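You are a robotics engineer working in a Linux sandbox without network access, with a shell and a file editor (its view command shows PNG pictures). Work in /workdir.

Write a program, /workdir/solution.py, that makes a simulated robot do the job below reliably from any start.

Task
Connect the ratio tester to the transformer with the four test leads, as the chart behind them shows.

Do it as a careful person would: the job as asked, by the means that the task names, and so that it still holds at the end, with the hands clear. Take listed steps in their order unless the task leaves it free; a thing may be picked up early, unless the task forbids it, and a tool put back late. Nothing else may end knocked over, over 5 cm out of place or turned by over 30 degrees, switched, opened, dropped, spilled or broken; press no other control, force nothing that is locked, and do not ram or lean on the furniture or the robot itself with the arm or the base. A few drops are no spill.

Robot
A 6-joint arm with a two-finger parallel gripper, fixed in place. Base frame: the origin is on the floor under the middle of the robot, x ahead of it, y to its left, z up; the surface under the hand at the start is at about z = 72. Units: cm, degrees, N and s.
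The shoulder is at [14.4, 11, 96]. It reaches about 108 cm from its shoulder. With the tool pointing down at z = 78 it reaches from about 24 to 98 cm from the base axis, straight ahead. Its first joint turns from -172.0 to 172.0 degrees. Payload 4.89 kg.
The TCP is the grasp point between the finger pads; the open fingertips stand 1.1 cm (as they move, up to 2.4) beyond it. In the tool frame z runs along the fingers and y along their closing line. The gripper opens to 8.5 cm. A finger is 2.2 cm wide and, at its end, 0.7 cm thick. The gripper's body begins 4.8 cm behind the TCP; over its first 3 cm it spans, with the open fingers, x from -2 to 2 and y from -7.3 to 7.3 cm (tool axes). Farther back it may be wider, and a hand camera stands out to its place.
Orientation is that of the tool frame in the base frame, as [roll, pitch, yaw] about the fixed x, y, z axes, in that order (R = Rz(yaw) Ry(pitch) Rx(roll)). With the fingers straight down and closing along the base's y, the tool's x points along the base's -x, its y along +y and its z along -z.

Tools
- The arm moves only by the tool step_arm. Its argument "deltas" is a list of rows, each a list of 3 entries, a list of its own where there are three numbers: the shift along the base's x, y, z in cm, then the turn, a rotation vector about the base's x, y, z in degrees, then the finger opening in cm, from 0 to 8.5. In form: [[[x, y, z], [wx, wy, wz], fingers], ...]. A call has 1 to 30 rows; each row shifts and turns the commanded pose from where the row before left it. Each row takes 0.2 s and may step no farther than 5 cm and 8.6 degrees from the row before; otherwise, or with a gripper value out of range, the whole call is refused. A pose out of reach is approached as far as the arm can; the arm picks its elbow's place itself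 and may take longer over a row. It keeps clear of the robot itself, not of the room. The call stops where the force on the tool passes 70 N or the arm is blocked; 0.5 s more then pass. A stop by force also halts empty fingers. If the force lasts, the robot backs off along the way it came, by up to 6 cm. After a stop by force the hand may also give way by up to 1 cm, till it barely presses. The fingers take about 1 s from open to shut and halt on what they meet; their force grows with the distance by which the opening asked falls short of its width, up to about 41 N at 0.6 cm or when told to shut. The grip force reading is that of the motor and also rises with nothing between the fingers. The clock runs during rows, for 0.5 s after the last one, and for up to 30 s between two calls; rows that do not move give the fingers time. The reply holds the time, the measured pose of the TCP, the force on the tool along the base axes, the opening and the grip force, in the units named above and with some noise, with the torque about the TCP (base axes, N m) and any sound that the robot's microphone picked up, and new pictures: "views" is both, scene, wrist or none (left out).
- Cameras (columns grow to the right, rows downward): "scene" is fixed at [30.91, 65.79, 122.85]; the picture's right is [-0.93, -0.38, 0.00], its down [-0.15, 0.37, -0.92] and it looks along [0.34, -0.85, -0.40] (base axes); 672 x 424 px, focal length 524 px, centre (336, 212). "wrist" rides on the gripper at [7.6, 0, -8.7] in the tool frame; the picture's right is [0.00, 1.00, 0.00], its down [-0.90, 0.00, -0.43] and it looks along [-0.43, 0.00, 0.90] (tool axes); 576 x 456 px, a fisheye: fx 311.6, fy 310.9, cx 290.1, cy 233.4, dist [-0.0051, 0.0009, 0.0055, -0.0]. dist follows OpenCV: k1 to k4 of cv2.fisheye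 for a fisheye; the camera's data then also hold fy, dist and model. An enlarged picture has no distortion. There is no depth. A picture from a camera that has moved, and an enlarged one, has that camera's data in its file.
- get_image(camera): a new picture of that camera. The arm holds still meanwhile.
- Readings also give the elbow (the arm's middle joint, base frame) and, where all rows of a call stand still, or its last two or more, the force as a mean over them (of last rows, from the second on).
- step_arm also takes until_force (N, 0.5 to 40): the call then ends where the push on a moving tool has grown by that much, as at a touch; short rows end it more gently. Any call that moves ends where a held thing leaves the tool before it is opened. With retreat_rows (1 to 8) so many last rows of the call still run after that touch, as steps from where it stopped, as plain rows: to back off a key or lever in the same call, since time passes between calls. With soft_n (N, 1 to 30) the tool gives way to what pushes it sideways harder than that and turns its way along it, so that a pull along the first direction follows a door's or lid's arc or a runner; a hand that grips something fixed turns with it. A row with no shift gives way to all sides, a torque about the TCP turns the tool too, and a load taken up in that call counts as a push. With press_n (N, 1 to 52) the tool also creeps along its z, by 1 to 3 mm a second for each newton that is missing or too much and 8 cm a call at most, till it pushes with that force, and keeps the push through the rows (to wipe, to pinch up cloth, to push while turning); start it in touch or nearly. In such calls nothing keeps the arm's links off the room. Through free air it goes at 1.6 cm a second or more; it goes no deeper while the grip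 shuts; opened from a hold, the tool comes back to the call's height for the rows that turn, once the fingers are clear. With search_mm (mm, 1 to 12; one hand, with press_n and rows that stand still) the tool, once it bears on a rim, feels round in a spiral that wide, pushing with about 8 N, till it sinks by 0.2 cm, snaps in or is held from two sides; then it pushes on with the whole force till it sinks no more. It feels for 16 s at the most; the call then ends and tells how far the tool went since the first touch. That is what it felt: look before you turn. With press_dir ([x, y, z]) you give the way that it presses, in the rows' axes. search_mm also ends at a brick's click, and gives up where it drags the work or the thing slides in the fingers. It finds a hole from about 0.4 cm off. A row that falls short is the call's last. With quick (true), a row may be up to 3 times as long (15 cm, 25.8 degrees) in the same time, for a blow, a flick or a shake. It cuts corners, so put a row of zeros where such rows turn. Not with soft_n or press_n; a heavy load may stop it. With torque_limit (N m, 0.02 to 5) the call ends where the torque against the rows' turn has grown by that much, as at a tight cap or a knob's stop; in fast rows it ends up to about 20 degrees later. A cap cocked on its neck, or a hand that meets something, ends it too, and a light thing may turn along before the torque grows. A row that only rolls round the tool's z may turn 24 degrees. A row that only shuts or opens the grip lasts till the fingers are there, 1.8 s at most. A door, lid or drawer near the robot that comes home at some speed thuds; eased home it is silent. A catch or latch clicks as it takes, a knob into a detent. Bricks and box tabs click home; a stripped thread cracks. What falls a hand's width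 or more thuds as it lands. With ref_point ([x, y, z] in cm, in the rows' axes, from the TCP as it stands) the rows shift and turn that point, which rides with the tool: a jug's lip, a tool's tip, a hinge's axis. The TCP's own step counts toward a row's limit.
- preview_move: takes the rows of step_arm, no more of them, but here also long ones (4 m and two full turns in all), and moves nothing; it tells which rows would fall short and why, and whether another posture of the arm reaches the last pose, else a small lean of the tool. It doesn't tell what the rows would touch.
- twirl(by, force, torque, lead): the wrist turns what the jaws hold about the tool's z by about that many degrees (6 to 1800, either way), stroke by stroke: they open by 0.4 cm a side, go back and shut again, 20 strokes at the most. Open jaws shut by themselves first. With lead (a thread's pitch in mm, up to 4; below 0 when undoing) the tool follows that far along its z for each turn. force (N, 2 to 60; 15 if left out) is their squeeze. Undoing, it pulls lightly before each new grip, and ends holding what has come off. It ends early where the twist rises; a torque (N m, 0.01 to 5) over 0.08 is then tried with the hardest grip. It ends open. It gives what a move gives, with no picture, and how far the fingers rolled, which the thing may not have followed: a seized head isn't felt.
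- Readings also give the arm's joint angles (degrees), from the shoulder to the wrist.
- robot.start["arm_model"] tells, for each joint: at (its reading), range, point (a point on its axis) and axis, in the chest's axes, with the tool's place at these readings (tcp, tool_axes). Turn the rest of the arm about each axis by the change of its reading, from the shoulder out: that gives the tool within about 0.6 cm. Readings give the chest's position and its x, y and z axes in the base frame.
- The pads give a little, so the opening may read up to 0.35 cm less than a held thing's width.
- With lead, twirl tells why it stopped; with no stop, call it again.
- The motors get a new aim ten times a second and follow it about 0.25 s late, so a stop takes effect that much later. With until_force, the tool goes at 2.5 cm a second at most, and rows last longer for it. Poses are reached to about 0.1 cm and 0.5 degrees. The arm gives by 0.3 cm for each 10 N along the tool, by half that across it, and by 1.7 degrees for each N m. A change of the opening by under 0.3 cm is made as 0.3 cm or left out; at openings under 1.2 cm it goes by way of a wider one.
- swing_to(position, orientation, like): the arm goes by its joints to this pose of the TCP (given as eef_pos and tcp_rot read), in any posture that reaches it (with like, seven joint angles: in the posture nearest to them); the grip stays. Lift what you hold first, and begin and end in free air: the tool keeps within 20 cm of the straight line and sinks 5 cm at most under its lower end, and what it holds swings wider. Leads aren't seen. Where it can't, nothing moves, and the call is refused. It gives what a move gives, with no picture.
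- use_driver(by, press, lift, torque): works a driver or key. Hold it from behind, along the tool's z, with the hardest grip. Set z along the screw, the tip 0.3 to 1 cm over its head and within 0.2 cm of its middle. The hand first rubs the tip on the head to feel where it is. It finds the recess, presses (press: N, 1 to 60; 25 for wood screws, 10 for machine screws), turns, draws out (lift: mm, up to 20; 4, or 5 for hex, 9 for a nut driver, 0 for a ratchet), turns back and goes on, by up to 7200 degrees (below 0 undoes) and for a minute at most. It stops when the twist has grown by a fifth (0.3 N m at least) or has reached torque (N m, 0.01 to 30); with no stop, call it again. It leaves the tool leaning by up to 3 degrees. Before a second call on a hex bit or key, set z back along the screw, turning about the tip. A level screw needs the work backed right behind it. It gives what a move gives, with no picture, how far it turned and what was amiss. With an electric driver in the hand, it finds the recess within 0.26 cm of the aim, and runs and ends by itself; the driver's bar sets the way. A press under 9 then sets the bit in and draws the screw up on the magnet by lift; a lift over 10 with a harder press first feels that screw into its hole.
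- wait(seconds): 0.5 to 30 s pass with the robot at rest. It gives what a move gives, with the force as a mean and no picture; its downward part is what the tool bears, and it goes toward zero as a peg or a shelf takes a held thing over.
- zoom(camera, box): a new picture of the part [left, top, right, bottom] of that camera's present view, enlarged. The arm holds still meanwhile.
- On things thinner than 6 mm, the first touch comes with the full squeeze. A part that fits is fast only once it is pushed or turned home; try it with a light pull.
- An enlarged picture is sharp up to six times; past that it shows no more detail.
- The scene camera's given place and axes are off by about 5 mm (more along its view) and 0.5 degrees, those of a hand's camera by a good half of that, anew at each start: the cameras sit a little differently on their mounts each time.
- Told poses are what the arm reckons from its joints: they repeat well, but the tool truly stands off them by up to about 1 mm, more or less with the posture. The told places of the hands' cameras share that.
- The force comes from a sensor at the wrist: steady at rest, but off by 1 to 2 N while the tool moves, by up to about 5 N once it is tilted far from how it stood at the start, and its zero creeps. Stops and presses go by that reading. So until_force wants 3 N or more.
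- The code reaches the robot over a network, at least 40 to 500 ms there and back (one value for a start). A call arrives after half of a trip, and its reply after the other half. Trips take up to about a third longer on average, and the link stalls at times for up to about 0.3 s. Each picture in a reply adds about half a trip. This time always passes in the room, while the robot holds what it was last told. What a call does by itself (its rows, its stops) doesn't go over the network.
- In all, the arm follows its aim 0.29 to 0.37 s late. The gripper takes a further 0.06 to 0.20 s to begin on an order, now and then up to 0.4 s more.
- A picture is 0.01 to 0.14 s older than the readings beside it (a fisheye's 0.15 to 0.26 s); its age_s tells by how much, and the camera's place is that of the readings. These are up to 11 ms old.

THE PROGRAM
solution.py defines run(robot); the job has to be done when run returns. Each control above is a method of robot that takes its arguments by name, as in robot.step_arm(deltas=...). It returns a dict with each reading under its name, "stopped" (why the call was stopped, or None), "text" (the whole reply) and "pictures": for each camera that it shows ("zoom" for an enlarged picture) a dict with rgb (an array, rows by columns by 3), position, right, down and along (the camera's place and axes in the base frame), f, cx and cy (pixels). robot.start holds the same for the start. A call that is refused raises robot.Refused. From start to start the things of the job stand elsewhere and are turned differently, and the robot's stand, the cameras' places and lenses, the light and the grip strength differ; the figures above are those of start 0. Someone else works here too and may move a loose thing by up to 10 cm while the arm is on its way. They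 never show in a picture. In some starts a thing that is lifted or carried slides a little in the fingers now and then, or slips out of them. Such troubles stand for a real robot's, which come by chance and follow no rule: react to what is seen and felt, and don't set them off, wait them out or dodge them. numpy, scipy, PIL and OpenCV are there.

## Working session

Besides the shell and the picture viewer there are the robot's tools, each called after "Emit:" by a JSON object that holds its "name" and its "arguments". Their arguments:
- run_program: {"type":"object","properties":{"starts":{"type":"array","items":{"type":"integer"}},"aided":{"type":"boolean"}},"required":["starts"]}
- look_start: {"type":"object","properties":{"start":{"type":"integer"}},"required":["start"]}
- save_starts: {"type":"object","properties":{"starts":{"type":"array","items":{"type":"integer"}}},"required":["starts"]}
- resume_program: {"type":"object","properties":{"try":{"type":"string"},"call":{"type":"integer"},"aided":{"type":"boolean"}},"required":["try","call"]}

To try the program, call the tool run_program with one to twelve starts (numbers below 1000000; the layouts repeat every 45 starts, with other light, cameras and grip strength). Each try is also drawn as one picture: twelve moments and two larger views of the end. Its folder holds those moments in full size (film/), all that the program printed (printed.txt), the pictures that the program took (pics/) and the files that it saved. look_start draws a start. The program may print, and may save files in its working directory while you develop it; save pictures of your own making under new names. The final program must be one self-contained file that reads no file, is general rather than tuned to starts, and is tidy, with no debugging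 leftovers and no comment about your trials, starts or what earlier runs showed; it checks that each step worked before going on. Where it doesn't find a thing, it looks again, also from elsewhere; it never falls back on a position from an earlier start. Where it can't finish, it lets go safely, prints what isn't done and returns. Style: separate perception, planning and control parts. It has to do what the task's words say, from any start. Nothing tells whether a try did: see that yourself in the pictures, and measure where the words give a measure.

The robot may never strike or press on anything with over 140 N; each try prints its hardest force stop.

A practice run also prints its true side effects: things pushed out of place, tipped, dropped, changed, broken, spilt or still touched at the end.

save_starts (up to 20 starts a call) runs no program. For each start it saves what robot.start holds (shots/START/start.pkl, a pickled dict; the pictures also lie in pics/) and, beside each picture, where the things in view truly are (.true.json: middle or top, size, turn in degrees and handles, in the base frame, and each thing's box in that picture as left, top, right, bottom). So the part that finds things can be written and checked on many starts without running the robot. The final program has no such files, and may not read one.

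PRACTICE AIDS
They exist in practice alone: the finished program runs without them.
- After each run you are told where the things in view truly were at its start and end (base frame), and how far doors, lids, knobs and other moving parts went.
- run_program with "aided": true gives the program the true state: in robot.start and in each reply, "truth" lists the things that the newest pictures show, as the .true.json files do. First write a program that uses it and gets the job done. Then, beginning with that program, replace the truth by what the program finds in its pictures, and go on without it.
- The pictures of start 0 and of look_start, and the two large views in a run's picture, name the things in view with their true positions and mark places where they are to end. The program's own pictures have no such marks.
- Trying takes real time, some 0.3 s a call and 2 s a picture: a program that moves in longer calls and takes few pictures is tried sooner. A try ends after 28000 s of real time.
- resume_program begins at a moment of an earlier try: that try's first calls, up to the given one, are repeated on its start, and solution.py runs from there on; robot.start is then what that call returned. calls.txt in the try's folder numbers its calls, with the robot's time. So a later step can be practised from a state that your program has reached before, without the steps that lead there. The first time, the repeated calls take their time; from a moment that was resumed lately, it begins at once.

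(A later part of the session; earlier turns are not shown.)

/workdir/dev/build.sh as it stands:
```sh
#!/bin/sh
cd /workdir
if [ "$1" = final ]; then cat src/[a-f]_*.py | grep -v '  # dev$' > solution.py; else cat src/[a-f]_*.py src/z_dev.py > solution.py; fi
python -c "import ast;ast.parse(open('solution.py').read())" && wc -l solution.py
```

```bash
cd /workdir && cat src/c_plugs.py src/d_plan.py
```

```text
# ======================================================================
# Perception: plugs and cables
# ======================================================================

def _bevelled_box(half, bevel):
    ways = unit([way for way in itertools.product((0, 1), repeat=3) if any(way)])
    corner = np.asarray(half) - bevel + bevel * ways
    return np.vstack([corner * signs for signs in itertools.product((-1, 1), repeat=3)])


def _cone(*rings):
    angles = np.linspace(0, 2 * np.pi, 8, endpoint=False)
    return np.vstack([np.c_[np.full(8, x), r * np.cos(angles), r * np.sin(angles)] for x, r in rings])


# The convex parts of a plug, as points in its frame.
PLUG_PARTS = {
    "body": _bevelled_box((PLUG_HALF_LENGTH, PLUG_HALF_WIDTH, PLUG_HALF_WIDTH), 0.245),
    "sleeve": _cone((-PLUG_HALF_LENGTH, 0.41), (SLEEVE_END, 0.305)),
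    "cable": _cone((SLEEVE_END, CABLE_RADIUS), (SLEEVE_END - 1.5, 0.25)),
}


def contrast(rgb, colour):
    """A grey picture in which leads of this colour are bright."""
    if colour == "black":
        return -80 * np.log(rgb.max(-1) + 20)
    return rgb @ np.float32({"red": (1, -1, 0), "yellow": (0, 1, -1), "blue": (-1, 0, 1)}[colour])


def plug_outline(view, plug):
    """Points of the plug's frame that lie on its outline, and the outline's normals in the picture."""
    scale = view.scale(plug.origin)
    corners = {name: np.float32(view.project(plug.place(points))) for name, points in PLUG_PARTS.items()}
    hulls = {name: cv2.convexHull(pixels, returnPoints=False).ravel() for name, pixels in corners.items()}
    points, normals = [], []
    for name in ("body", "sleeve"):
        loop = np.r_[hulls[name], hulls[name][0]]
        lengths = np.r_[0, np.cumsum(np.linalg.norm(np.diff(corners[name][loop], axis=0), axis=1))]
        for length in np.arange(0, lengths[-1], 0.04 * scale):
            edge = np.searchsorted(lengths, length, "right") - 1
            share = (length - lengths[edge]) / (lengths[edge + 1] - lengths[edge])
            blend, ends = np.array([1 - share, share]), loop[edge:edge + 2]
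            pixel = tuple((blend @ corners[name][ends]).tolist())
            if all(cv2.pointPolygonTest(corners[other][hulls[other]], pixel, True) < -0.03 * scale
                   for other in hulls if other != name):
                along = unit(corners[name][ends[1]] - corners[name][ends[0]])
                points.append(blend @ PLUG_PARTS[name][ends])
                normals.append((along[1], -along[0]))
    return np.array(points), np.array(normals)


def visible_outline(view, plug):
    """The part of the outline that is in the picture and does not border on a finger."""
    points, normals = plug_outline(view, plug)
    outside = view.project(plug.place(points)) + 0.15 * view.scale(plug.origin) * normals
    usable = view.shows(outside)
    gripped = view.opening < 2 * PLUG_HALF_WIDTH + 0.3
    middle = view.hand.local(plug.origin)[1] if gripped else 0.0
    for side in (-1, 1):
        across = middle + side * (view.opening / 2 + np.array([0.0, 1.0]))
        finger = view.hand.place(list(itertools.product((-1.2, 1.2), across, (-3.0, 2.5))))
        hull = cv2.convexHull(np.float32(view.project(finger)))
        usable &= [cv2.pointPolygonTest(hull, tuple(pixel), False) < 0 for pixel in outside.tolist()]
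    return points[usable], normals[usable]


def hues(rgb):
    """How red, yellow and blue the colours are, and their brightness."""
    red, green, blue = np.moveaxis(rgb, -1, 0)
    value = rgb.max(-1) + 15
    return {"red": (red - np.maximum(green, blue)) / value,
            "yellow": (np.minimum(red, green) - blue) / value,
            "blue": (blue - np.maximum(red, green)) / value}, value


def plug_colours(view, plug):
    """The colour that each of some spots on the plug's top has; None where it is no lead's."""
    spots = list(itertools.product(np.linspace(-1.3, 1.0, 8), (-0.3, 0.0, 0.3), (0.5,)))
    tints, value = hues(sample(view.rgb, view.project(plug.place([spots])))[0])
    dark = value < 0.68 * (np.percentile(view.rgb.max(-1), 90) + 15)
    return [next((colour for colour in tints if tints[colour][spot] > 0.25), "black" if dark[spot] else None)
            for spot in range(len(spots))]


def moved(pose, change):
    """The pose after a shift and a turn (yaw, pitch, roll) in its own frame."""
    return pose @ Pose(np.asarray(change[:3], float), turn(*change[3:]))


def fit_plug(view, colour, guess, slack, reaches=(0.3, 0.15, 0.08, 0.05)):
    """Fits the plug's outline to the edges in a picture: (pose, share of the outline that was found).

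    slack is how far the pose may differ from guess: along its x, y, z and in yaw, pitch, roll,
    or else a matrix whose rows are six such changes.
    """
    scale, slack = view.scale(guess.origin), np.diag(slack) if np.ndim(slack) == 1 else slack
    image = cv2.GaussianBlur(contrast(view.rgb, colour), (0, 0), max(0.7, 0.012 * scale))
    steps = np.linspace(-1, 1, 41)
    change, found = np.zeros(6), 0.0
    for reach in reaches:
        plug = moved(guess, change @ slack)
        points, normals = visible_outline(view, plug)
        if len(points) < 20:
            return guess, 0.0
        pixels, offsets = view.project(plug.place(points)), steps * max(reach * scale, 2.0)
        drops = -np.gradient(sample(image, pixels[:, None] + offsets[:, None] * normals[:, None]), offsets, axis=1)
        best = (drops * (1 - 0.5 * steps ** 2)).argmax(1)
        drops = drops[np.arange(len(best)), best]
        weights = np.clip(drops / max(0.5 * np.percentile(drops, 75), 2.0), 0, 1)
        edges = pixels + offsets[best, None] * normals

        def misses(x):
            return ((view.project(moved(guess, x @ slack).place(points)) - edges) * normals).sum(1) / scale

        def residuals(x):
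            miss, tolerance = misses(x), 0.25 * reach
            return np.r_[weights * np.sign(miss) * np.sqrt(np.log1p((miss / tolerance) ** 2)) * tolerance / 0.03, x]

        change = least_squares(residuals, change, max_nfev=12).x
        found = np.mean((np.abs(misses(change)) < 0.03 + 0.7 / scale) & (weights > 0.5))
    plug = moved(guess, change @ slack)
    colours = plug_colours(view, plug)
    return plug, float(found) if colours.count(colour) > 0.35 * len(colours) else 0.0


def fit_held_plug(view, colour, held):
    """The plug's pose in the hand, or None; held is where it was last known to sit.

    A picture tells the distance poorly, so that is kept unless the plug is seen to have slid.
    """
    guess = view.hand @ held
    x, _, z = unit(guess.local(view.eye))
    slack = np.diag([0.0, 0.3, 0.0, 0.5, 1.0, 0.5])
    slack[0, :3], slack[2, :3] = 0.01 * np.array([x, 0, z]), 0.3 * np.array([z, 0, -x])
    plug, found = max(fit_plug(view, colour, guess, slack), fit_plug(view, colour, guess, slack, (0.15, 0.12, 0.08, 0.05)),
                      key=lambda fit: fit[1])
    slid = np.linalg.norm(guess.local(plug.origin)[[0, 2]]) > 0.25
    dbg('    firm fit', found, guess.local(plug.origin), slid)  # dev
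    if slid or found < 0.8:
        slides = itertools.product((0, -0.6, 0.6), (0, -0.5, 0.5), (0, -20, 20))
        loose = max((fit_plug(view, colour, moved(guess, (x, 0, z, 0, pitch, 0)), (0.5, 0.3, 0.5, 0.5, 10, 0.5))
                     for x, z, pitch in slides), key=lambda fit: fit[1])
        if slid or loose[1] > found + 0.12:
            plug, found = loose
    dbg('    held fit', found, (view.hand.inverse() @ plug).origin, float(np.degrees(np.arcsin((view.hand.inverse() @ plug).axes[2, 0]))), 'err', terr(colour, plug))  # dev
    return view.hand.inverse() @ plug if found > 0.6 else None


def plug_gap(view, colour, socket):
    """How far the plug in a socket stands off its seat, or None if no such plug is seen there."""
    seat = PIN_LENGTH - PIN_TIP
    plug, found = max((fit_plug(view, colour, moved(socket, (seat - gap, 0, 0)), (0.5, 0.2, 0.05, 2, 2, 3))
                       for gap in (0.0, 0.5, 1.0)), key=lambda fit: fit[1])
    dbg('    gap fit', colour, found, seat - socket.local(plug.origin)[0])  # dev
    return seat - socket.local(plug.origin)[0] if found > 0.5 else None


class BenchMap:
    """A picture redrawn from straight above, as the strength (0 to 1) of each lead's colour."""
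    STEP = 0.1

    def __init__(self, view, frame, half_size, obstacles):
        self.frame, self.corner = frame, -np.asarray(half_size, float)
        xs, ys = (np.arange(-half, half, self.STEP) for half in half_size)
        points = frame.place(np.stack(np.meshgrid(xs, ys, [0.0], indexing="ij"), -1)[:, :, 0])
        pixels = view.project(points)
        inner = view.opening / 2 - 0.5
        hand = [Box(view.hand, (-2.3, inner, -9.0), (2.3, 8.0, 2.6)),
                Box(view.hand, (-2.3, -8.0, -9.0), (2.3, -inner, 2.6)),
                Box(view.hand, (-4.5, -8.0, -9.0), (2.5, 8.0, -4.0))]
        visible = view.shows(pixels)
        for box in hand + list(obstacles):
            visible &= ~box.hides(points, view.eye)

        tints, value = hues(sample(view.rgb, pixels))
        broad = cv2.getStructuringElement(cv2.MORPH_ELLIPSE, (29, 29))
        strengths = {colour: (cv2.morphologyEx(np.maximum(tint, 0), cv2.MORPH_TOPHAT, broad) - 0.17) / 0.22
                     for colour, tint in tints.items()}
        grey = np.clip((0.25 - np.max(list(tints.values()), axis=0)) / 0.1, 0, 1)
        brightness = value / cv2.morphologyEx(value, cv2.MORPH_CLOSE, broad)
        strengths["black"] = grey * (0.72 - brightness) / 0.17
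        self.leads = {colour: np.float32(np.clip(strength, 0, 1) * visible) for colour, strength in strengths.items()}

        # A black cable differs from a shadow in being both very dark and narrow.
        narrow = value / cv2.morphologyEx(value, cv2.MORPH_CLOSE, cv2.getStructuringElement(cv2.MORPH_ELLIPSE, (13, 13)))
        cable = np.clip(np.minimum(0.58 - brightness, 0.78 - narrow) / 0.15, 0, 1)
        self.cables = dict(self.leads, black=np.float32(self.leads["black"] * cable))

    def cable(self, colour, points):
        """How strongly a cable of this colour shows at the points."""
        cells = ((self.frame.local(points)[..., :2] - self.corner) / self.STEP)[..., ::-1]
        return sample(self.cables[colour], cells.reshape(1, -1, 2)).reshape(np.shape(points)[:-1])


def _plug_pattern(heading):
    """Weights that sum to 1 over a map of a plug with this heading, with nothing of its colour round it."""
    line = np.arange(-35, 36) * BenchMap.STEP
    x, y, _ = np.moveaxis(np.stack(np.meshgrid(line, line, [0.0], indexing="ij"), -1)[:, :, 0] @ turn(heading), -1, 0)
    y = np.abs(y)
    body = (np.abs(x) < PLUG_HALF_LENGTH) & (y < PLUG_HALF_WIDTH)
    tail = (x < -PLUG_HALF_LENGTH) & (x > -3.3) & (y < 0.25)
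    beside = (y < 1.6) & (y > np.where(x < -1.9, 0.65, 1.05)) & (x > -3.0) & (x < 1.9)
    ahead = (y < 1.0) & (x > 1.9) & (x < 3.0)
    return np.float32(0.75 * body / body.sum() + 0.25 * tail / tail.sum()
                      - 0.6 * beside / beside.sum() - 0.5 * ahead / ahead.sum())


PLUG_PATTERNS = {heading: _plug_pattern(heading) for heading in range(-180, 180, 10)}


@dataclass(eq=False)
class Plug:
    """A plug lying on the bench; score tells how clearly it was seen."""
    colour: str
    pose: Pose
    score: float


def find_plugs(view, bench, colour):
    """What may be plugs of this colour on a map of the view, the clearest first."""
    strength = np.pad(bench.leads[colour], 50)
    blobs = cv2.GaussianBlur(strength, (0, 0), 5.0)
    plugs = []
    for row, column in np.argwhere((blobs == cv2.dilate(blobs, np.ones((15, 15)))) & (blobs > 0.4))[:60]:
        patch = strength[row - 47:row + 48, column - 47:column + 48]
        matches = np.array([cv2.matchTemplate(patch, pattern, cv2.TM_CCORR) for pattern in PLUG_PATTERNS.values()])
        index, down, right = np.unravel_index(matches.argmax(), matches.shape)
        if matches.max() < 0.35:
            continue
        spot = bench.corner + (np.array([row + down, column + right]) - 62) * bench.STEP
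        guess = bench.frame @ Pose(np.r_[spot, 0.0], turn(list(PLUG_PATTERNS)[index]))
        pose, found = fit_plug(view, colour, guess, (0.5, 0.4, 0.03, 12, 1, 1))
        plugs.append(Plug(colour, pose, (matches.max() + found) / 2))
    return distinct(plugs)


def distinct(plugs):
    """The plugs, the clearest first, without second sightings of the same one."""
    kept = []
    for plug in sorted(plugs, key=lambda p: -p.score):
        if all(other.colour != plug.colour or np.linalg.norm(other.pose.origin - plug.pose.origin) > 1.4
               for other in kept):
            kept.append(plug)
    return kept


def trace_cable(bench, plug):
    """Frames along a plug's cable, every half cm from its sleeve on, with x toward the plug."""
    here, frames = moved(plug.pose, (SLEEVE_END, 0, 0)), []
    bends = np.arange(-30, 31, 5)
    ahead = np.outer(np.linspace(0.3, 1.8, 6), (-1, 0, 0))
    lost = 0
    while len(frames) < 40 and lost < 4:
        turned = [moved(here, (0, 0, 0, bend, 0, 0)) for bend in bends]
        strength = np.array([bench.cable(plug.colour, frame.place(ahead)).mean() for frame in turned])
        best = np.argmax(strength - 0.1 * (bends / 30) ** 2)
        here = moved(turned[best], (-0.5, 0, 0))
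        across = np.outer(np.linspace(-0.4, 0.4, 9), (0, 1, 0))
        profile = bench.cable(plug.colour, here.place(across))
        here = moved(here, profile @ across / (profile.sum() + 0.5))
        lost = lost + 1 if profile.sum() < 1.5 else 0
        frames.append(None if lost else here)
    return frames


def stray_cables(bench, colour, frame, own_half_width):
    """Points, in a frame on a lead, where cables show; the lead itself, along that frame's x, is left out."""
    line = np.arange(-7.0, 7.0, bench.STEP)
    spots = np.stack(np.meshgrid(line, line, [0.0], indexing="ij"), -1).reshape(-1, 3)
    x, y = spots[:, 0], np.abs(spots[:, 1])
    own = (y < own_half_width) & (x < PLUG_HALF_LENGTH + 0.4)
    pin = (y < 0.4) & (x > PLUG_HALF_LENGTH) & (x < PIN_TIP + 0.3)
    hidden = {other: own & (other == colour) | pin & (other == "black") for other in CHART}
    return spots[np.any([(bench.cable(other, frame.place(spots)) > 0.6) & ~hidden[other] for other in CHART], axis=0)]


def area_within(spots, along, across):
    """The area in cm2 of those of a map's points that lie in a rectangle."""
    inside = (spots[:, :2] > (along[0], across[0])) & (spots[:, :2] < (along[1], across[1]))
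    return inside.all(1).sum() * BenchMap.STEP ** 2


# ======================================================================
# Planning
# ======================================================================

GRASP_TILT = 20.0            # leans the hand's body away from the panel that the plug goes into
GRASP_OPENING = 2.1
FINGER_REACH = 2.35          # fingertips beyond the TCP when nearly shut
FINGER_HALF_WIDTH = 1.1
DEEPEST_PULL = 21.0          # a cable pulled farther from the panels could slide over the bench's edge
SHELTER = 5.5                # this near a panel, a loose plug is clear of the cables that leave it


def _loft(*sections):
    """Points on a solid with rectangular sections (z, least x, most x, half width in y)."""
    sections, points = np.array(sections), []
    for z in np.r_[sections[:, 0], np.arange(sections[0, 0], sections[-1, 0], 0.7)]:
        least, most, half = (np.interp(z, sections[:, 0], column) for column in sections.T[1:])
        for share in np.linspace(0, 1, 12):
            x, y = least + share * (most - least), half * (2 * share - 1)
            points += [(x, -half, z), (x, half, z), (least, y, z), (most, y, z)]
    return points


# The nearly shut hand in the tool frame: fingers with their links, palm, connector and camera.
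HAND_SURFACE = np.vstack([
    _loft((-9.5, -2.0, 2.0, 6.5), (-5.5, -2.0, 2.0, 7.0), (-1.5, -1.5, 1.5, 3.3),
          (FINGER_REACH, -FINGER_HALF_WIDTH, FINGER_HALF_WIDTH, 1.9)),
    [turn(angle) @ (4.0, 0.0, z) for angle in range(0, 360, 15) for z in np.arange(-18.3, -9.0)],
    _loft((-12.2, -5.7, -3.0, 2.2), (-8.2, -5.7, -3.0, 2.2)),
    _loft((-12.5, 4.0, 10.0, 2.2), (-8.0, 6.5, 10.0, 2.2)),
])


def clearance(hand, boxes):
    points = hand.place(HAND_SURFACE)
    return min(box.distance(points).min() for box in boxes)


class Site:
    """The instruments on their bench, and which sockets have their plug."""

    def __init__(self, panels):
        self.instruments = [panel.box for panel in panels]
        self.panels = panels
        self.sockets = {label: socket for panel in panels for label, socket in panel.sockets.items()}
        places = np.array([socket.origin for socket in self.sockets.values()])
        self.front = places[:, 0].min()
        self.left, self.right = places[:, 1].max(), places[:, 1].min()
        self.bench = places[:, 2].mean() - SOCKET_HEIGHT
        self.plug_z = self.bench + PLUG_HALF_WIDTH
        self.clear_z = self.bench + max(size[2] for size in INSTRUMENT_SIZE.values()) + FINGER_REACH + 2.0
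        self.plugged = set()

    @property
    def obstacles(self):
        length = PIN_TIP - PIN_LENGTH - SLEEVE_END
        return self.instruments + [Box(self.sockets[label], (-length, -0.8, -0.8), (0.0, 0.8, 0.8))
                                   for label in self.plugged]

    def open_sockets(self, colour):
        return [label for label in CHART[colour] if label not in self.plugged]

    def on_bench(self, point):
        return self.front - 32 < point[0] < self.front + 22 and self.right - 28 < point[1] < self.left + 38


def viewpoint(target, yaw, elevation, distance):
    """The hand's pose at which its camera looks straight at a point."""
    axes = hand_axes(yaw, 90 - CAMERA_LEAN - elevation)
    return Pose(target - distance * turn(yaw, elevation)[:, 0] - axes @ CAMERA_IN_HAND, axes)


def overhead(x, y, z, yaw=0.0, tilt=0.0):
    """The hand's pose at height z that has its camera over a spot."""
    axes = hand_axes(yaw, tilt)
    return Pose(np.r_[np.array([x, y]) - (axes @ CAMERA_IN_HAND)[:2], z], axes)


def search_stations(site):
    """Hand poses from which to look for loose plugs: the usual ones, and further ones."""
    middle, z = (site.left + site.right) / 2, site.clear_z + 9
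    usual = [(-16, middle + 3), (-12, site.left + 10), (-16, site.right + 4)]
    further = [(-16, site.left - 8), (-5, site.left + 20), (-10, site.right - 14),
               (-22, site.left + 4), (-22, middle - 8), (-7, middle + 4)]
    return [[overhead(site.front + x, y, z) for x, y in spots] for spots in (usual, further)]


def cover_risk(site, start, end, plug):
    """The chance that a loose plug ends up under a cable whose end goes from y = start to a socket at y = end."""
    x, y, _ = plug.pose.origin
    if abs(y - end) < 3.0:
        return 1.0
    if min(start, end) - 1.5 < y < max(start, end) + 1.5:
        return 0.3 if x > site.front - SHELTER - 1.5 else 1.0
    return 0.0


def next_connection(site, plugs, postponed):
    """The plug and socket to do next, in an order that lays few cables over plugs still loose."""

    def cost(plug, label, others):
        start, end = plug.pose.origin[1], site.sockets[label].origin[1]
        total = 0.01 * abs(end - start) + sum(cover_risk(site, start, end, other) for other in others)
        for mate in (other.pose.origin[1] for other in others if other.colour == plug.colour):
            total += 0.05 * max(abs(mate - end) - 22, 0) + 1.5 * (min(start, end) < mate < max(start, end))
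        return total

    def options(loose, taken):
        for plug in (plug for plug in plugs if plug in loose):
            for label in site.open_sockets(plug.colour):
                if label not in taken:
                    rest = loose - {plug}
                    yield cost(plug, label, rest) + least_cost(rest, taken | {label}), plug, label

    @functools.lru_cache(maxsize=None)
    def least_cost(loose, taken):
        return min((option[0] for option in options(loose, taken)), default=0.0)

    return min(options(frozenset(plugs), frozenset()), key=lambda o: o[0] + 10 * (o[1] in postponed))[1:]


def plugs_in_the_way(site, plugs, plug, label):
    start, end = plug.pose.origin[1], site.sockets[label].origin[1]
    return [other for other in plugs if other is not plug and cover_risk(site, start, end, other) >= 1.0]


def parking_spot(site, colour, start, others):
    """A plug pose near a panel and near y = start, between the lanes that the cables will take."""
    lanes = [site.sockets[label].origin[1] for other, labels in CHART.items() for label in labels
             if other != colour or label in site.plugged]

    def cost(y):
        spot = np.array([site.front - SHELTER, y, site.plug_z])
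        total = 0.1 * abs(y - start) + sum(2 * max(4.2 - abs(y - lane), 0) for lane in lanes)
        for other in others:
            total += 2 * max(4.5 - np.linalg.norm((other.pose.origin - spot) * (0.4, 1, 0)), 0)
            total += 2 * (min(start, y) < other.pose.origin[1] < max(start, y))
        return total

    y = min(np.arange(site.right - 10, site.left + 10, 0.25), key=cost)
    return Pose(np.array([site.front - SHELTER, y, site.plug_z]), np.eye(3))


def grasp_at(site, spot, tilt, gap):
    """The hand's pose with the middle of its fingertips over a frame, and their lowest edge gap over the bench."""
    axes = hand_axes(spot.yaw, tilt)
    height = site.bench + gap - (axes @ (FINGER_HALF_WIDTH, 0, FINGER_REACH))[2]
    return Pose(np.r_[(spot.origin - FINGER_REACH * axes[:, 2])[:2], height], axes)


def body_grasp(site, plug):
    return grasp_at(site, moved(plug, (-0.15, 0, 0)), GRASP_TILT, 0.15)


def within_reach(site, plug):
    return abs(plug.yaw) < 120 and clearance(body_grasp(site, plug), site.obstacles) > 0.4


def is_covered(strays):
    """Whether a stray cable would get between the fingers or stay on the pin."""
    return area_within(strays, (-PLUG_HALF_LENGTH, PIN_TIP), (-1.15, 1.15)) > 0.1


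def combing_path(site, plug, strays):
    """Hand poses that come down on a free spot and go from there to the plug, pushing stray cables off it."""
    choices = [(np.inf, [body_grasp(site, plug)])]
    for ahead, aside in itertools.product((4.5, 3.2, 2.0, 0.0), (0.0, -2.8, 2.8)):
        lift = UP * (0.0 if ahead > PIN_TIP + FINGER_HALF_WIDTH or aside == 0 else 2 * PLUG_HALF_WIDTH)
        first, second, last = (body_grasp(site, moved(plug, (x, y, 0))) for x, y in ((ahead, aside), (ahead, 0), (0, 0)))
        path = [first.shifted(lift), second.shifted(lift), second, last]
        if min(clearance(hand, site.obstacles) for hand in path) > 0.4:
            caught = area_within(strays, (ahead - 1.5, ahead + 1.3), (aside - 1.6, aside + 1.6))
            choices.append((caught - 0.05 * ahead + 0.02 * abs(aside), path))
    return min(choices, key=lambda choice: choice[0])[1]


def cable_grasp(site, bench, plug):
    """Where to take a plug's cable and where to pull it so that the plug trails out into the open, or None."""
    goal = min(plug.pose.origin[0] - 4.0, site.front - SHELTER + 1.0)
    choices = []
    for index, frame in enumerate(trace_cable(bench, plug)):
        if frame is None or index < 4:
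            continue
        length = 0.5 * index - SLEEVE_END
        pull = np.array([max(goal - length, site.front - DEEPEST_PULL), plug.pose.origin[1], 0.0]) - frame.origin
        pull[2] = 1.5
        strays = stray_cables(bench, plug.colour, frame, 0.6)
        crowding = 5 * area_within(strays, (-1.6, 1.6), (-1.6, 1.6)) + area_within(strays, (-3.5, 1.6), (-2.2, 2.2))
        for skew, tilt in itertools.product((0, -20, 20), (3, 15)):
            hand = grasp_at(site, Pose(frame.origin, turn(wrap(2 * frame.yaw) / 2 + skew)), tilt, 0.0)
            end = hand.shifted(pull)
            if pull[0] < -3 and min(clearance(hand, site.obstacles), clearance(end, site.obstacles)) > 0.8:
                choices.append((crowding + 0.03 * index + 0.01 * abs(skew) + 0.03 * tilt, hand, end))
    return min(choices, key=lambda choice: choice[0])[1:] if choices else None


def pin_at(socket, held, depth):
    """The hand's pose that has the held plug's pin this deep in a socket."""
    return moved(socket, (depth - PIN_TIP, 0, 0)) @ held.inverse()


def can_insert(site, socket, held):
    """Whether the plug sits firmly enough in the hand, and so that the hand stays clear of the panel."""
    tilt = np.degrees(np.arcsin(held.axes[2, 0]))
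    return (6 < tilt < 34 and held.origin[2] < FINGER_REACH + 0.4 and abs(held.origin[0]) < 1.2
            and clearance(pin_at(socket, held, PIN_LENGTH), site.instruments) > 0.15)


def carry_path(site, start, end):
    """Hand poses from start to end: up, back from the instruments, across, and down."""
    z = site.bench + SOCKET_HEIGHT + 5.5
    back = site.front - 7.0 - 3.0 * abs(start.axes[0, 1])
    x = min(start.origin[0], back)
    return [Pose(np.r_[start.origin[:2], z], start.axes), Pose(np.array([x, start.origin[1], z]), start.axes),
            Pose(np.array([min(end.origin[0], back), end.origin[1], z]), end.axes),
            Pose(np.r_[end.origin[:2], z - 1.0], end.axes), end]
```

```bash
cd /workdir && cat src/e_arm.py src/z_dev.py
```

```text
# ======================================================================
# Control: the arm and its hand camera
# ======================================================================

class Arm:
    """Moves in terms of poses, and pictures as calibrated views."""

    def __init__(self, robot):
        self.robot = robot
        self.reading = robot.start
        self.opening = float(np.clip(robot.start["width"], 0.0, 8.5))
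        self.mount, self.gains = np.zeros(6), np.ones(3)
        self.lens = self.view(robot.start["pictures"]["wrist"])
        self.sounds = ""

    @property
    def pose(self):
        return Pose(np.array(self.reading["eef_pos"], float), turn(*self.reading["tcp_rot"][::-1]))

    @property
    def force(self):
        return np.array(self.reading["contact_force"], float)

    @property
    def width(self):
        return self.reading["width"]

    @property
    def heard_snap(self):
        """Whether a plug has snapped in, and not popped out again, since the sounds were cleared."""
        return self.sounds.rfind("snap") > self.sounds.rfind("pop")

    def _note(self, reply):
        if "eef_pos" in reply:
            self.reading = reply
        self.sounds += str(reply.get("heard") or "")
        return reply

    def _run(self, rows, **options):
        """Runs rows of step_arm; returns why they stopped, or None."""
        for first in range(0, len(rows), 30):
            stopped = self._note(self.robot.step_arm(deltas=rows[first:first + 30], **options))["stopped"]
            if stopped:
                return stopped
        return None

    def move(self, *poses, step=4.0, opening=None, **options):
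        if opening is not None:
            self.opening = opening
        rows, here = [], self.pose
        for pose in poses:
            shift = pose.origin - here.origin
            spin = Rotation.from_matrix(pose.axes @ here.axes.T).as_rotvec(degrees=True)
            count = int(np.ceil(max(np.linalg.norm(shift) / step, np.linalg.norm(spin) / 7.0) - 1e-6))
            rows += [[(shift / max(count, 1)).tolist(), (spin / max(count, 1)).tolist(), self.opening]] * count
            here = pose
        return self._run(rows, **options)

    def shift(self, by, **options):
        return self.move(self.pose.shifted(np.asarray(by, float)), **options)

    def stand(self, count=1, **options):
        return self._run([[[0.0] * 3, [0.0] * 3, self.opening]] * count, **options)

    def grip(self, opening):
        self.opening = opening
        self.stand()

    def view(self, picture):
        return View(picture, self.mount, self.gains, self.pose, self.width)

    def look(self):
        self._note(self.robot.wait(seconds=0.5))
        return self.view(self._note(self.robot.get_image(camera="wrist"))["pictures"]["wrist"])

    def look_closely(self, points):
        """An enlarged picture of the given points."""
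        self._note(self.robot.wait(seconds=0.5))
        pixels = self.lens.project(self.lens.hand.place(self.pose.local(points)))
        height, width = self.lens.rgb.shape[:2]
        half = min(max(np.ptp(pixels, axis=0).max() / 2, 48), height / 2 - 1)
        middle = np.clip((pixels.min(0) + pixels.max(0)) / 2, half, (width - half, height - half))
        box = [int(round(v)) for v in (*(middle - half), *(middle + half))]
        return self.view(self._note(self.robot.zoom(camera="wrist", box=box))["pictures"]["zoom"])

# ---- dev recorder ----
import pickle as _pk
class _Rec:
    def __init__(s,r): s._r=r; s.start=r.start; s.Refused=r.Refused; s.log=[]; s.truth=r.start.get('truth'); s.notes=[]
    def __getattr__(s,n):
        f=getattr(s._r,n)
        def g(**k):
            r=f(**k); q={a:b for a,b in r.items() if a not in('pictures',)}
            q['pictures']={c:{a:b for a,b in p.items() if a!='rgb'} for c,p in (r.get('pictures') or {}).items()}
            if r.get('pictures') and 'truth' in r: s.truth=r['truth']
            s.log.append((n,k,q)); return r
        return g
_REC=None
def dbg(*a):
    if _REC is None: return
    _REC.notes.append(f'[{len(_REC.log)}] '+' '.join(str(np.round(x,2)) if isinstance(x,(np.ndarray,float,np.floating)) else str(x) for x in a))
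_run=run
def run(robot):
    global _REC
    _REC=_Rec(robot)
    try: _run(_REC)
    finally:
        print('events:',', '.join(f'{k} {n}' for k in ('STEP','-> park','gone','FAILED','NO PULL','  PULL','COVERED','COMB','CARRY','UNFIT','SEARCH','NOT SEATED','RESEAT','DRAWN OUT') if (n:=sum(k in l for l in _REC.notes))))
        _pk.dump(_REC.log,open('log.pkl','wb')); open('notes.txt','w').write('\n'.join(_REC.notes)+'\n')
def terr(colour,pose):
    c=[t for t in (_REC and _REC.truth or []) if t['name']==colour+' plug']
    if not c: return '-'
    t=min(c,key=lambda t:np.linalg.norm(np.array(t['centre'])-pose.origin))
    return np.r_[pose.axes.T@(pose.place([.2,0,0])-t['centre']),wrap(2*(pose.yaw-t['yaw']-90))/2]
```

```bash
cd /workdir && cat src/f_job.py
```

```text
# ======================================================================
# Control: the job
# ======================================================================

RELEASE_OPENING = 2.6
ARM_STIFFNESS = 33.0         # N for each cm that the arm gives
STAND_OFF = 1.6              # between pin and panel while both are measured
IN_THE_HOLE = 0.35           # a pin that gets this far past the panel has not met the socket's rim
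MOST_GAP = 0.16              # between a seated plug and the panel
MOST_PUSH = 48.0
MOST_STEPS = 45


def survey(arm):
    """Finds both instruments' sockets and calibrates the hand camera on them; None if that fails."""
    pictures, rough = [], {}
    for index, (x, y) in enumerate([(45, -22), (45, 0), (45, -44), (55, -22), (38, -22)]):
        arm.move(Pose(np.array([x, y, BENCH_Z + 36]), hand_axes(0, 22)), opening=8.5)
        view = arm.look()
        if index == 0:
            arm.gains = colour_gains(view)
        for name, points in rough_sockets([arm.view(view.picture)]).items():
            if len(points) > len(rough.get(name, [])):
                rough[name] = points
        if all(len(rough.get(name, [])) >= 3 for name in TERMINALS):
            break
    if len(rough) < len(TERMINALS):
        return None
    for stations in ([(-35, 32, 24), (0, 62, 26), (35, 32, 24), (0, 22, 24)],
                     [(-20, 45, 28), (0, 35, 28), (20, 45, 28)],
                     [(-25, 25, 25), (0, 50, 24), (25, 25, 25)]):
        for name, points in rough.items():
            for station in stations:
                arm.move(viewpoint(np.median(points, axis=0), *station))
                pictures.append(arm.look().picture)
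        arm.mount = np.zeros(6)
        for _ in range(2):
            views = [arm.view(picture) for picture in pictures]
            correction, sockets = triangulate_sockets(views, rough_sockets(views))
            arm.mount = arm.mount + correction
        panels = [make_panel(name, points) for name, points in sockets.items()]
        if all(panels):
            return Site(panels)
        rough = {name: sockets[name] or points for name, points in rough.items()}
    return None


class Job:
    """Connects the leads one plug at a time, looking at the bench anew before each."""

    def __init__(self, arm, site):
        self.arm, self.site = arm, site
        self.setbacks = []       # plugs that could not be picked up where they lay
        self.parkings = []       # colours of the plugs that were moved out of a cable's way
        self.snags = []          # colours of the leads that caught on something when carried

    def work(self):
        """Does the job as far as it can; returns the sockets that are left without a seated plug."""
        site, checked = self.site, False
        for _ in range(MOST_STEPS):
            plugs = self.search()
            if plugs:
                self.advance(plugs)
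                checked = False
            elif checked:
                break
            else:
                self.check_sockets()
                checked = True
        return [label for colour in CHART for label in site.open_sockets(colour)]

    def advance(self, plugs):
        """Takes one step: frees a plug that is out of reach, moves one out of a cable's way, or connects one."""
        site = self.site
        for plug in plugs:
            if not within_reach(site, plug.pose) and self.setbacks_of(plug) < 2:
                dbg('STEP', plug.colour, plug.pose.origin[:2] - (site.front, site.left), round(plug.pose.yaw), '-> free')  # dev
                self.setbacks.append(plug)
                self.pull_free(plug)
                return
        plug, label = next_connection(site, plugs, [other for other in plugs if self.setbacks_of(other) >= 2])
        in_the_way = [other for other in plugs_in_the_way(site, plugs, plug, label)
                      if self.parkings.count(other.colour) < 2]
        if in_the_way:
            plug, label = in_the_way[0], None
            self.parkings.append(plug.colour)
        dbg('STEP', plug.colour, plug.pose.origin[:2] - (site.front, site.left), round(plug.pose.yaw), '->', label or 'park')  # dev
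        others = [other for other in plugs if other is not plug]
        held = self.pick_up(plug)
        if held is None:
            self.setbacks.append(plug)
        elif label is None:
            self.put_down(held, parking_spot(site, plug.colour, plug.pose.origin[1], others))
        else:
            self.connect(plug, held, label, others)

    def setbacks_of(self, plug):
        return sum(other.colour == plug.colour and np.linalg.norm(other.pose.origin - plug.pose.origin) < 2.0
                   for other in self.setbacks)

    def travel(self, pose, opening=8.5):
        """Moves the empty hand to a pose, above the instruments."""
        here = self.arm.pose
        if here.origin[2] < self.site.clear_z - 0.5:
            self.arm.move(Pose(np.r_[here.origin[:2], self.site.clear_z], here.axes))
        self.arm.move(Pose(np.r_[pose.origin[:2], max(pose.origin[2], self.site.clear_z)], pose.axes), pose,
                      opening=opening)

    # ---- looking

    def search(self):
        """The loose plugs that are still wanted."""
        site, seen = self.site, []
        wanted = {colour: len(site.open_sockets(colour)) for colour in CHART if site.open_sockets(colour)}

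        def best(score):
            return [plug for colour, count in wanted.items()
                    for plug in [p for p in seen if p.colour == colour and p.score > score][:count]]

        for stations, enough in zip(search_stations(site), (0.82, 0.72)):
            while stations and len(best(enough)) < sum(wanted.values()):
                stations.sort(key=lambda station: abs(station.origin[1] - self.arm.pose.origin[1]))
                self.travel(stations.pop(0))
                view = self.arm.look()
                middle = Pose(np.array([view.eye[0] + 6, view.eye[1], site.plug_z]), np.eye(3))
                bench = BenchMap(view, middle, (24, 36), site.obstacles)
                seen = distinct(seen + [plug for colour in wanted for plug in find_plugs(view, bench, colour)
                                        if site.on_bench(plug.pose.origin)
                                        and self.setbacks_of(plug) < (6 if plug.score > 0.7 else 2)])
        dbg('seen', ' '.join(f'{p.colour}({p.pose.origin[0] - site.front:.0f},{p.pose.origin[1] - site.left:.0f}|{p.pose.yaw:.0f}){p.score:.2f}' for p in seen if p.score > 0.55))  # dev
        return best(0.55)

    def inspect(self, plug):
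        """The plug as seen from right above with a map of what lies round it; (None, None) if it is gone."""
        site = self.site
        x, y, _ = plug.pose.place((-4, 0, 0))
        self.travel(overhead(x, y, site.clear_z, np.clip(plug.pose.yaw, -45, 45), -8.0))
        view = self.arm.look_closely(plug.pose.place(list(itertools.product((-15, 5), (-7, 7), (0,)))))
        bench = BenchMap(view, Pose(np.array([x, y, site.plug_z]), np.eye(3)), (14, 14), site.obstacles)
        for seen in find_plugs(view, bench, plug.colour):
            if seen.score > 0.55 and np.linalg.norm(seen.pose.origin - plug.pose.origin) < 2.0:
                return seen, bench
        return None, None

    def check_sockets(self):
        """Looks at every connection, and presses home a plug that stands off its seat."""
        site = self.site
        for label, colour in sorted(((label, colour) for colour in CHART for label in CHART[colour]),
                                    key=lambda pair: -site.sockets[pair[0]].origin[1]):
            socket, gap = site.sockets[label], None
            for back, aside in ((5, 0), (9, 3), (9, -3)):
                x, y, _ = socket.place((-back, aside, 0))
                self.travel(overhead(x, y, site.clear_z))
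                gap = plug_gap(self.arm.look_closely(socket.place([(-6, -3, 0), (1, 3, 0)])), colour, socket)
                if gap is not None:
                    break
            site.plugged.discard(label)
            if gap is not None and gap < MOST_GAP:
                site.plugged.add(label)
            elif gap is not None:
                self.reseat(colour, label, gap)

    # ---- handling

    def holds_plug(self):
        return abs(self.arm.width - 2 * PLUG_HALF_WIDTH) < 0.2

    def pick_up(self, sighting):
        """Grasps a plug and returns its pose in the hand, or None. After a setback it tries another way."""
        plug, bench = self.inspect(sighting)
        if plug is None:
            dbg('  gone')  # dev
            return None
        strays = stray_cables(bench, plug.colour, plug.pose, PLUG_HALF_WIDTH + 0.3)
        dbg('  inspect', plug.score, 'err', terr(plug.colour, plug.pose), 'clear', clearance(body_grasp(self.site, plug.pose), self.site.obstacles), 'cover', area_within(strays, (-1.5, 2.9), (-1.15, 1.15)), 'COVERED' if is_covered(strays) else '')  # dev
        if not within_reach(self.site, plug.pose):
            ways = ["pull"]
        elif is_covered(strays):
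            ways = ["comb", "comb", "pull", "straight"]
        else:
            ways = ["straight", "straight", "comb", "pull"]
        way = ways[self.setbacks_of(sighting) % len(ways)]
        if way == "pull":
            self.pull_free(plug)
            return None
        if way == "comb":
            self.comb(combing_path(self.site, plug.pose, strays))
        else:
            self.travel(body_grasp(self.site, plug.pose).shifted(6 * UP), GRASP_OPENING)
            self.arm.shift(-3.5 * UP, until_force=6)
        return self.grasp(plug)

    def lower(self, hand):
        """Lowers the hand to a pose just over the bench; returns how far short of it a touch stopped it."""
        if self.arm.move(hand, step=0.5, until_force=5):
            self.arm.shift(0.1 * UP)
        return self.arm.pose.origin[2] - hand.origin[2]

    def comb(self, path):
        self.travel(path[0].shifted(6 * UP), RELEASE_OPENING)
        self.arm.move(path[0].shifted(2 * UP), until_force=6)
        short = self.lower(path[0])
        dbg('  COMB', path[-1].local(path[0].origin), short)  # dev
        if short < 0.7:
            self.arm.move(*(hand.shifted(max(short, 0) * UP) for hand in path), step=0.5, until_force=6)

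    def grasp(self, plug):
        """Takes the plug that lies under or between the open fingers."""
        arm = self.arm
        view = arm.look_closely(plug.pose.place([(-3.5, -2, -0.6), (3, 2, 0.6)]))
        pose, found = fit_plug(view, plug.colour, plug.pose, (0.5, 0.4, 0.03, 10, 1, 1))
        dbg('  pregrasp', found, plug.pose.local(pose.origin), 'err', terr(plug.colour, pose))  # dev
        if found < 0.4:
            return None
        hand = body_grasp(self.site, pose)
        arm.move(hand.shifted(np.clip(arm.pose.origin[2] - hand.origin[2], 0, 2) * UP), until_force=6)
        short = self.lower(hand)
        if short < 0.55:
            arm.grip(0.0)
            dbg('  grasp', short, arm.width, arm.reading['finger_force'])  # dev
            if self.holds_plug():
                return arm.pose.inverse() @ Pose(pose.origin, turn(pose.yaw))
            arm.grip(RELEASE_OPENING)
        dbg('  grasp FAILED', short)  # dev
        return None

    def pull_free(self, plug):
        """Drags a plug into the open by its cable, if that can be grasped anywhere."""
        arm, site = self.arm, self.site
        x, y, _ = plug.pose.place((-10, 0, 0))
        self.travel(overhead(x, (y + plug.pose.origin[1]) / 2, site.clear_z + 2, 0.0, -8.0))
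        view = arm.look_closely(plug.pose.place(list(itertools.product((-22, 3), (-9, 9), (0,)))))
        bench = BenchMap(view, Pose(np.array([x, y, site.plug_z]), np.eye(3)), (16, 16), site.obstacles)
        plugs = [seen for seen in find_plugs(view, bench, plug.colour)
                 if np.linalg.norm(seen.pose.origin - plug.pose.origin) < 2.0]
        pull = cable_grasp(site, bench, plugs[0] if plugs else plug)
        if pull is None:
            dbg('  NO PULL')  # dev
            return
        hand, end = pull
        self.travel(hand.shifted(6 * UP), 1.7)
        arm.move(hand.shifted(1.0 * UP), until_force=6)
        if arm.move(hand.shifted(-0.3 * UP), step=0.2, until_force=4):
            arm.shift(0.12 * UP)
        arm.grip(0.0)
        dbg('  PULL', hand.origin - (site.front, site.left, 0), arm.pose.origin - hand.origin, arm.width, arm.force, end.origin - hand.origin)  # dev
        if 0.1 < arm.width < 0.6:
            arm.move(arm.pose.shifted(0.8 * UP), end, end.shifted(-1.2 * UP), until_force=7)
            dbg('   pulled', arm.pose.origin - end.origin, arm.width, arm.force)  # dev
        arm.grip(RELEASE_OPENING)

    def carry(self, end, most_pull):
        """Carries the held plug to a hand pose; False if its lead caught or it left the fingers."""
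        stopped = self.arm.move(*carry_path(self.site, self.arm.pose, end), until_force=most_pull)
        if stopped: dbg('  CARRY', stopped[:90], self.arm.width, self.arm.force, self.arm.pose.origin - end.origin)  # dev
        return self.holds_plug() and np.linalg.norm(self.arm.pose.origin - end.origin) < 1.0

    def put_down(self, held, spot):
        """Lays the held plug on the bench at a spot, or as near to it as its lead allows."""
        arm = self.arm
        hand = Pose(spot.origin - hand_axes(spot.yaw, GRASP_TILT) @ held.origin, hand_axes(spot.yaw, GRASP_TILT))
        if self.holds_plug():
            self.carry(hand.shifted(2 * UP), 12)
        if self.holds_plug():
            arm.shift((hand.origin[2] - 0.1 - arm.pose.origin[2]) * UP, step=0.5, until_force=4)
        dbg('  put down', spot.origin[:2] - (self.site.front, self.site.left), arm.pose.origin - hand.origin, arm.width)  # dev
        arm.grip(RELEASE_OPENING)

    def connect(self, plug, held, label, others):
        """Takes the held plug to its socket and seats it; lays it down again if that fails."""
        arm, site = self.arm, self.site
        socket = site.sockets[label]
        if not self.carry(pin_at(socket, held, -STAND_OFF), 7 + 5 * min(self.snags.count(plug.colour), 3)):
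            if self.holds_plug():
                self.snags.append(plug.colour)
            self.put_down(held, parking_spot(site, plug.colour, plug.pose.origin[1], others))
            return
        for _ in range(4):
            view = arm.look_closely(np.vstack([(arm.pose @ held).place([(-3, -1.5, -0.7), (-3, 1.5, -0.7)]),
                                               socket.place([(0, 0, 1.4)])]))
            measured = fit_held_plug(view, plug.colour, held) if self.holds_plug() else None
            if measured is None or not can_insert(site, socket, measured):
                dbg('  UNFIT')  # dev
                break
            steady = np.linalg.norm(measured.place((PIN_TIP, 0, 0)) - held.place((PIN_TIP, 0, 0))) < 0.45
            held = measured
            hole, quality = match_disc(view, socket.origin, socket.axes, 0.45, extent=0.6)
            dbg('    hole', quality, hole - socket.origin, steady)  # dev
            if steady and self.insert(Pose(hole, socket.axes) if quality > 0.7 else socket, held):
                gap = self.release(plug.colour, socket)
                if gap is None or gap < MOST_GAP:
                    site.plugged.add(label)
                    self.back_off(socket)
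                else:
                    self.reseat(plug.colour, label, gap)
                return
            arm.move(pin_at(socket, held, -STAND_OFF), step=1.0)
        self.put_down(held, parking_spot(site, plug.colour, socket.origin[1], others))

    def insert(self, socket, held):
        """Finds the hole and pushes the plug home. If it does not snap in, it is drawn out again."""
        arm, forward = self.arm, socket.axes[:, 0]

        def tip():
            return socket.local((arm.pose @ held).place((PIN_TIP, 0, 0)))

        arm.sounds = ""
        arm.move(pin_at(socket, held, -0.5))
        arm.move(pin_at(socket, held, 0.7), step=0.2, until_force=6)
        dbg('    in', tip(), arm.force)  # dev
        if tip()[0] < IN_THE_HOLE:
            arm.stand(3, press_n=10, search_mm=5, press_dir=forward.tolist())
            dbg('    SEARCH', tip(), arm.force)  # dev
            arm.move(pin_at(moved(socket, tip() * (0, 1, 1)), held, tip()[0]))
        if tip()[0] >= IN_THE_HOLE:
            self.push(forward, PIN_LENGTH - tip()[0])
        if arm.heard_snap:
            dbg('    seated', tip())  # dev
            return True
        dbg('    NOT SEATED', tip(), arm.sounds)  # dev
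        arm.shift(-(tip()[0] + 1.0) * forward, step=0.5)
        return False

    def push(self, forward, distance):
        """Pushes the held plug on till it has snapped in and bears on its seat, then eases off."""
        arm, start, friction = self.arm, self.arm.pose.origin, 12.0
        for _ in range(14):
            snapped = arm.heard_snap
            arm.shift(0.25 * forward)
            push = -arm.force @ forward
            if not snapped:
                friction = max(friction, push)
            if (push > min(friction + 6, MOST_PUSH) or not self.holds_plug()
                    or (arm.pose.origin - start) @ forward > distance + 0.7):
                break
        dbg('    push', _ + 1, arm.force, arm.sounds)  # dev
        arm.shift(-max(push - 2, 0) / ARM_STIFFNESS * forward)

    def release(self, colour, socket):
        """Opens the fingers round a plug in its socket; returns how far it stands off its seat, if that shows."""
        self.arm.grip(RELEASE_OPENING)
        return plug_gap(self.arm.look_closely(socket.place([(-5, -2, -0.7), (0, 2, 1.2)])), colour, socket)

    def back_off(self, socket):
        self.arm.shift(socket.axes @ (-1.0, 0.0, 3.0))

    def reseat(self, colour, label, gap):
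        """Presses home a plug that stands off its seat. If it won't go home, it is drawn out and laid down."""
        arm, site = self.arm, self.site
        socket = site.sockets[label]
        plug = moved(socket, (PIN_LENGTH - PIN_TIP - gap, 0, 0))
        hand = body_grasp(site, plug).shifted((plug.origin[2] - site.plug_z) * UP)
        self.travel(hand.shifted(socket.axes @ (-1.0, 0.0, 4.0)), RELEASE_OPENING)
        arm.move(hand, until_force=6)
        arm.grip(0.0)
        arm.sounds = ""
        if self.holds_plug():
            self.push(socket.axes[:, 0], gap)
        gap = self.release(colour, socket)
        dbg('  RESEAT', gap, arm.sounds)  # dev
        if gap is not None and gap >= MOST_GAP:
            arm.move(hand, until_force=6)
            arm.grip(0.0)
            if self.holds_plug():
                arm.shift(-(PIN_LENGTH + 2.0) * socket.axes[:, 0], step=0.3)
                dbg('  DRAWN OUT', arm.width, arm.force, arm.sounds)  # dev
                self.put_down(hand.inverse() @ plug, parking_spot(site, colour, socket.origin[1], []))
                return
            arm.grip(RELEASE_OPENING)
        else:
            site.plugged.add(label)
        self.back_off(socket)

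    def withdraw(self):
        """Lays down what the hand may still hold and lifts it clear."""
        arm, site = self.arm, self.site
        if arm.opening == 0.0 and self.holds_plug():
            arm.shift((min(site.front - 9 - arm.pose.origin[0], 0), 0, 0), until_force=10)
            arm.shift((site.bench + FINGER_REACH - arm.pose.origin[2]) * UP, until_force=4)
        arm.grip(max(arm.opening, RELEASE_OPENING))
        self.travel(search_stations(site)[0][0])


def run(robot):
    arm = Arm(robot)
    site = survey(arm)
    if site is None:
        print("Not done: the sockets of the tester and the transformer were not found.")
        return
    dbg('site', site.front, site.left, site.bench, arm.mount)  # dev
    arm.move(viewpoint(np.array([site.front + 30, (site.left + site.right) / 2, site.bench + 34]), 0, 8, 45)); arm.look()  # dev
    job = Job(arm, site)
    try:
        missing = job.work()
    except robot.Refused as refusal:
        print("The robot refused a call:", refusal)
        missing = [label for colour in CHART for label in site.open_sockets(colour)]
    job.withdraw()
    print("Not done: no seated plug in " + ", ".join(missing) if missing else "All four leads are connected.")
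```

```bash
cd /workdir && dev/build.sh && ls runs | tail -15 && ls runs/017_*17* && ls runs/017_*17*/pics | head -30
```

```text
1355 solution.py
016_start6
016_start76
016_start9
017_start11
017_start13
017_start14
017_start17
017_start19
017_start2
017_start20
017_start3
017_start45
017_start5
017_start7
017_start8
cal.pkl
calls.txt
film
film.png
log.pkl
notes.txt
pics
printed.txt
solution.py
000_scene.json
000_scene.png
000_wrist.json
000_wrist.png
003_wrist.json
003_wrist.png
007_wrist.json
007_wrist.png
011_wrist.json
011_wrist.png
014_wrist.json
014_wrist.png
018_wrist.json
018_wrist.png
022_wrist.json
022_wrist.png
025_wrist.json
025_wrist.png
029_wrist.json
029_wrist.png
033_wrist.json
033_wrist.png
037_wrist.json
037_wrist.png
041_wrist.json
041_wrist.png
045_zoom.json
045_zoom.png
050_zoom.json
050_zoom.png
```

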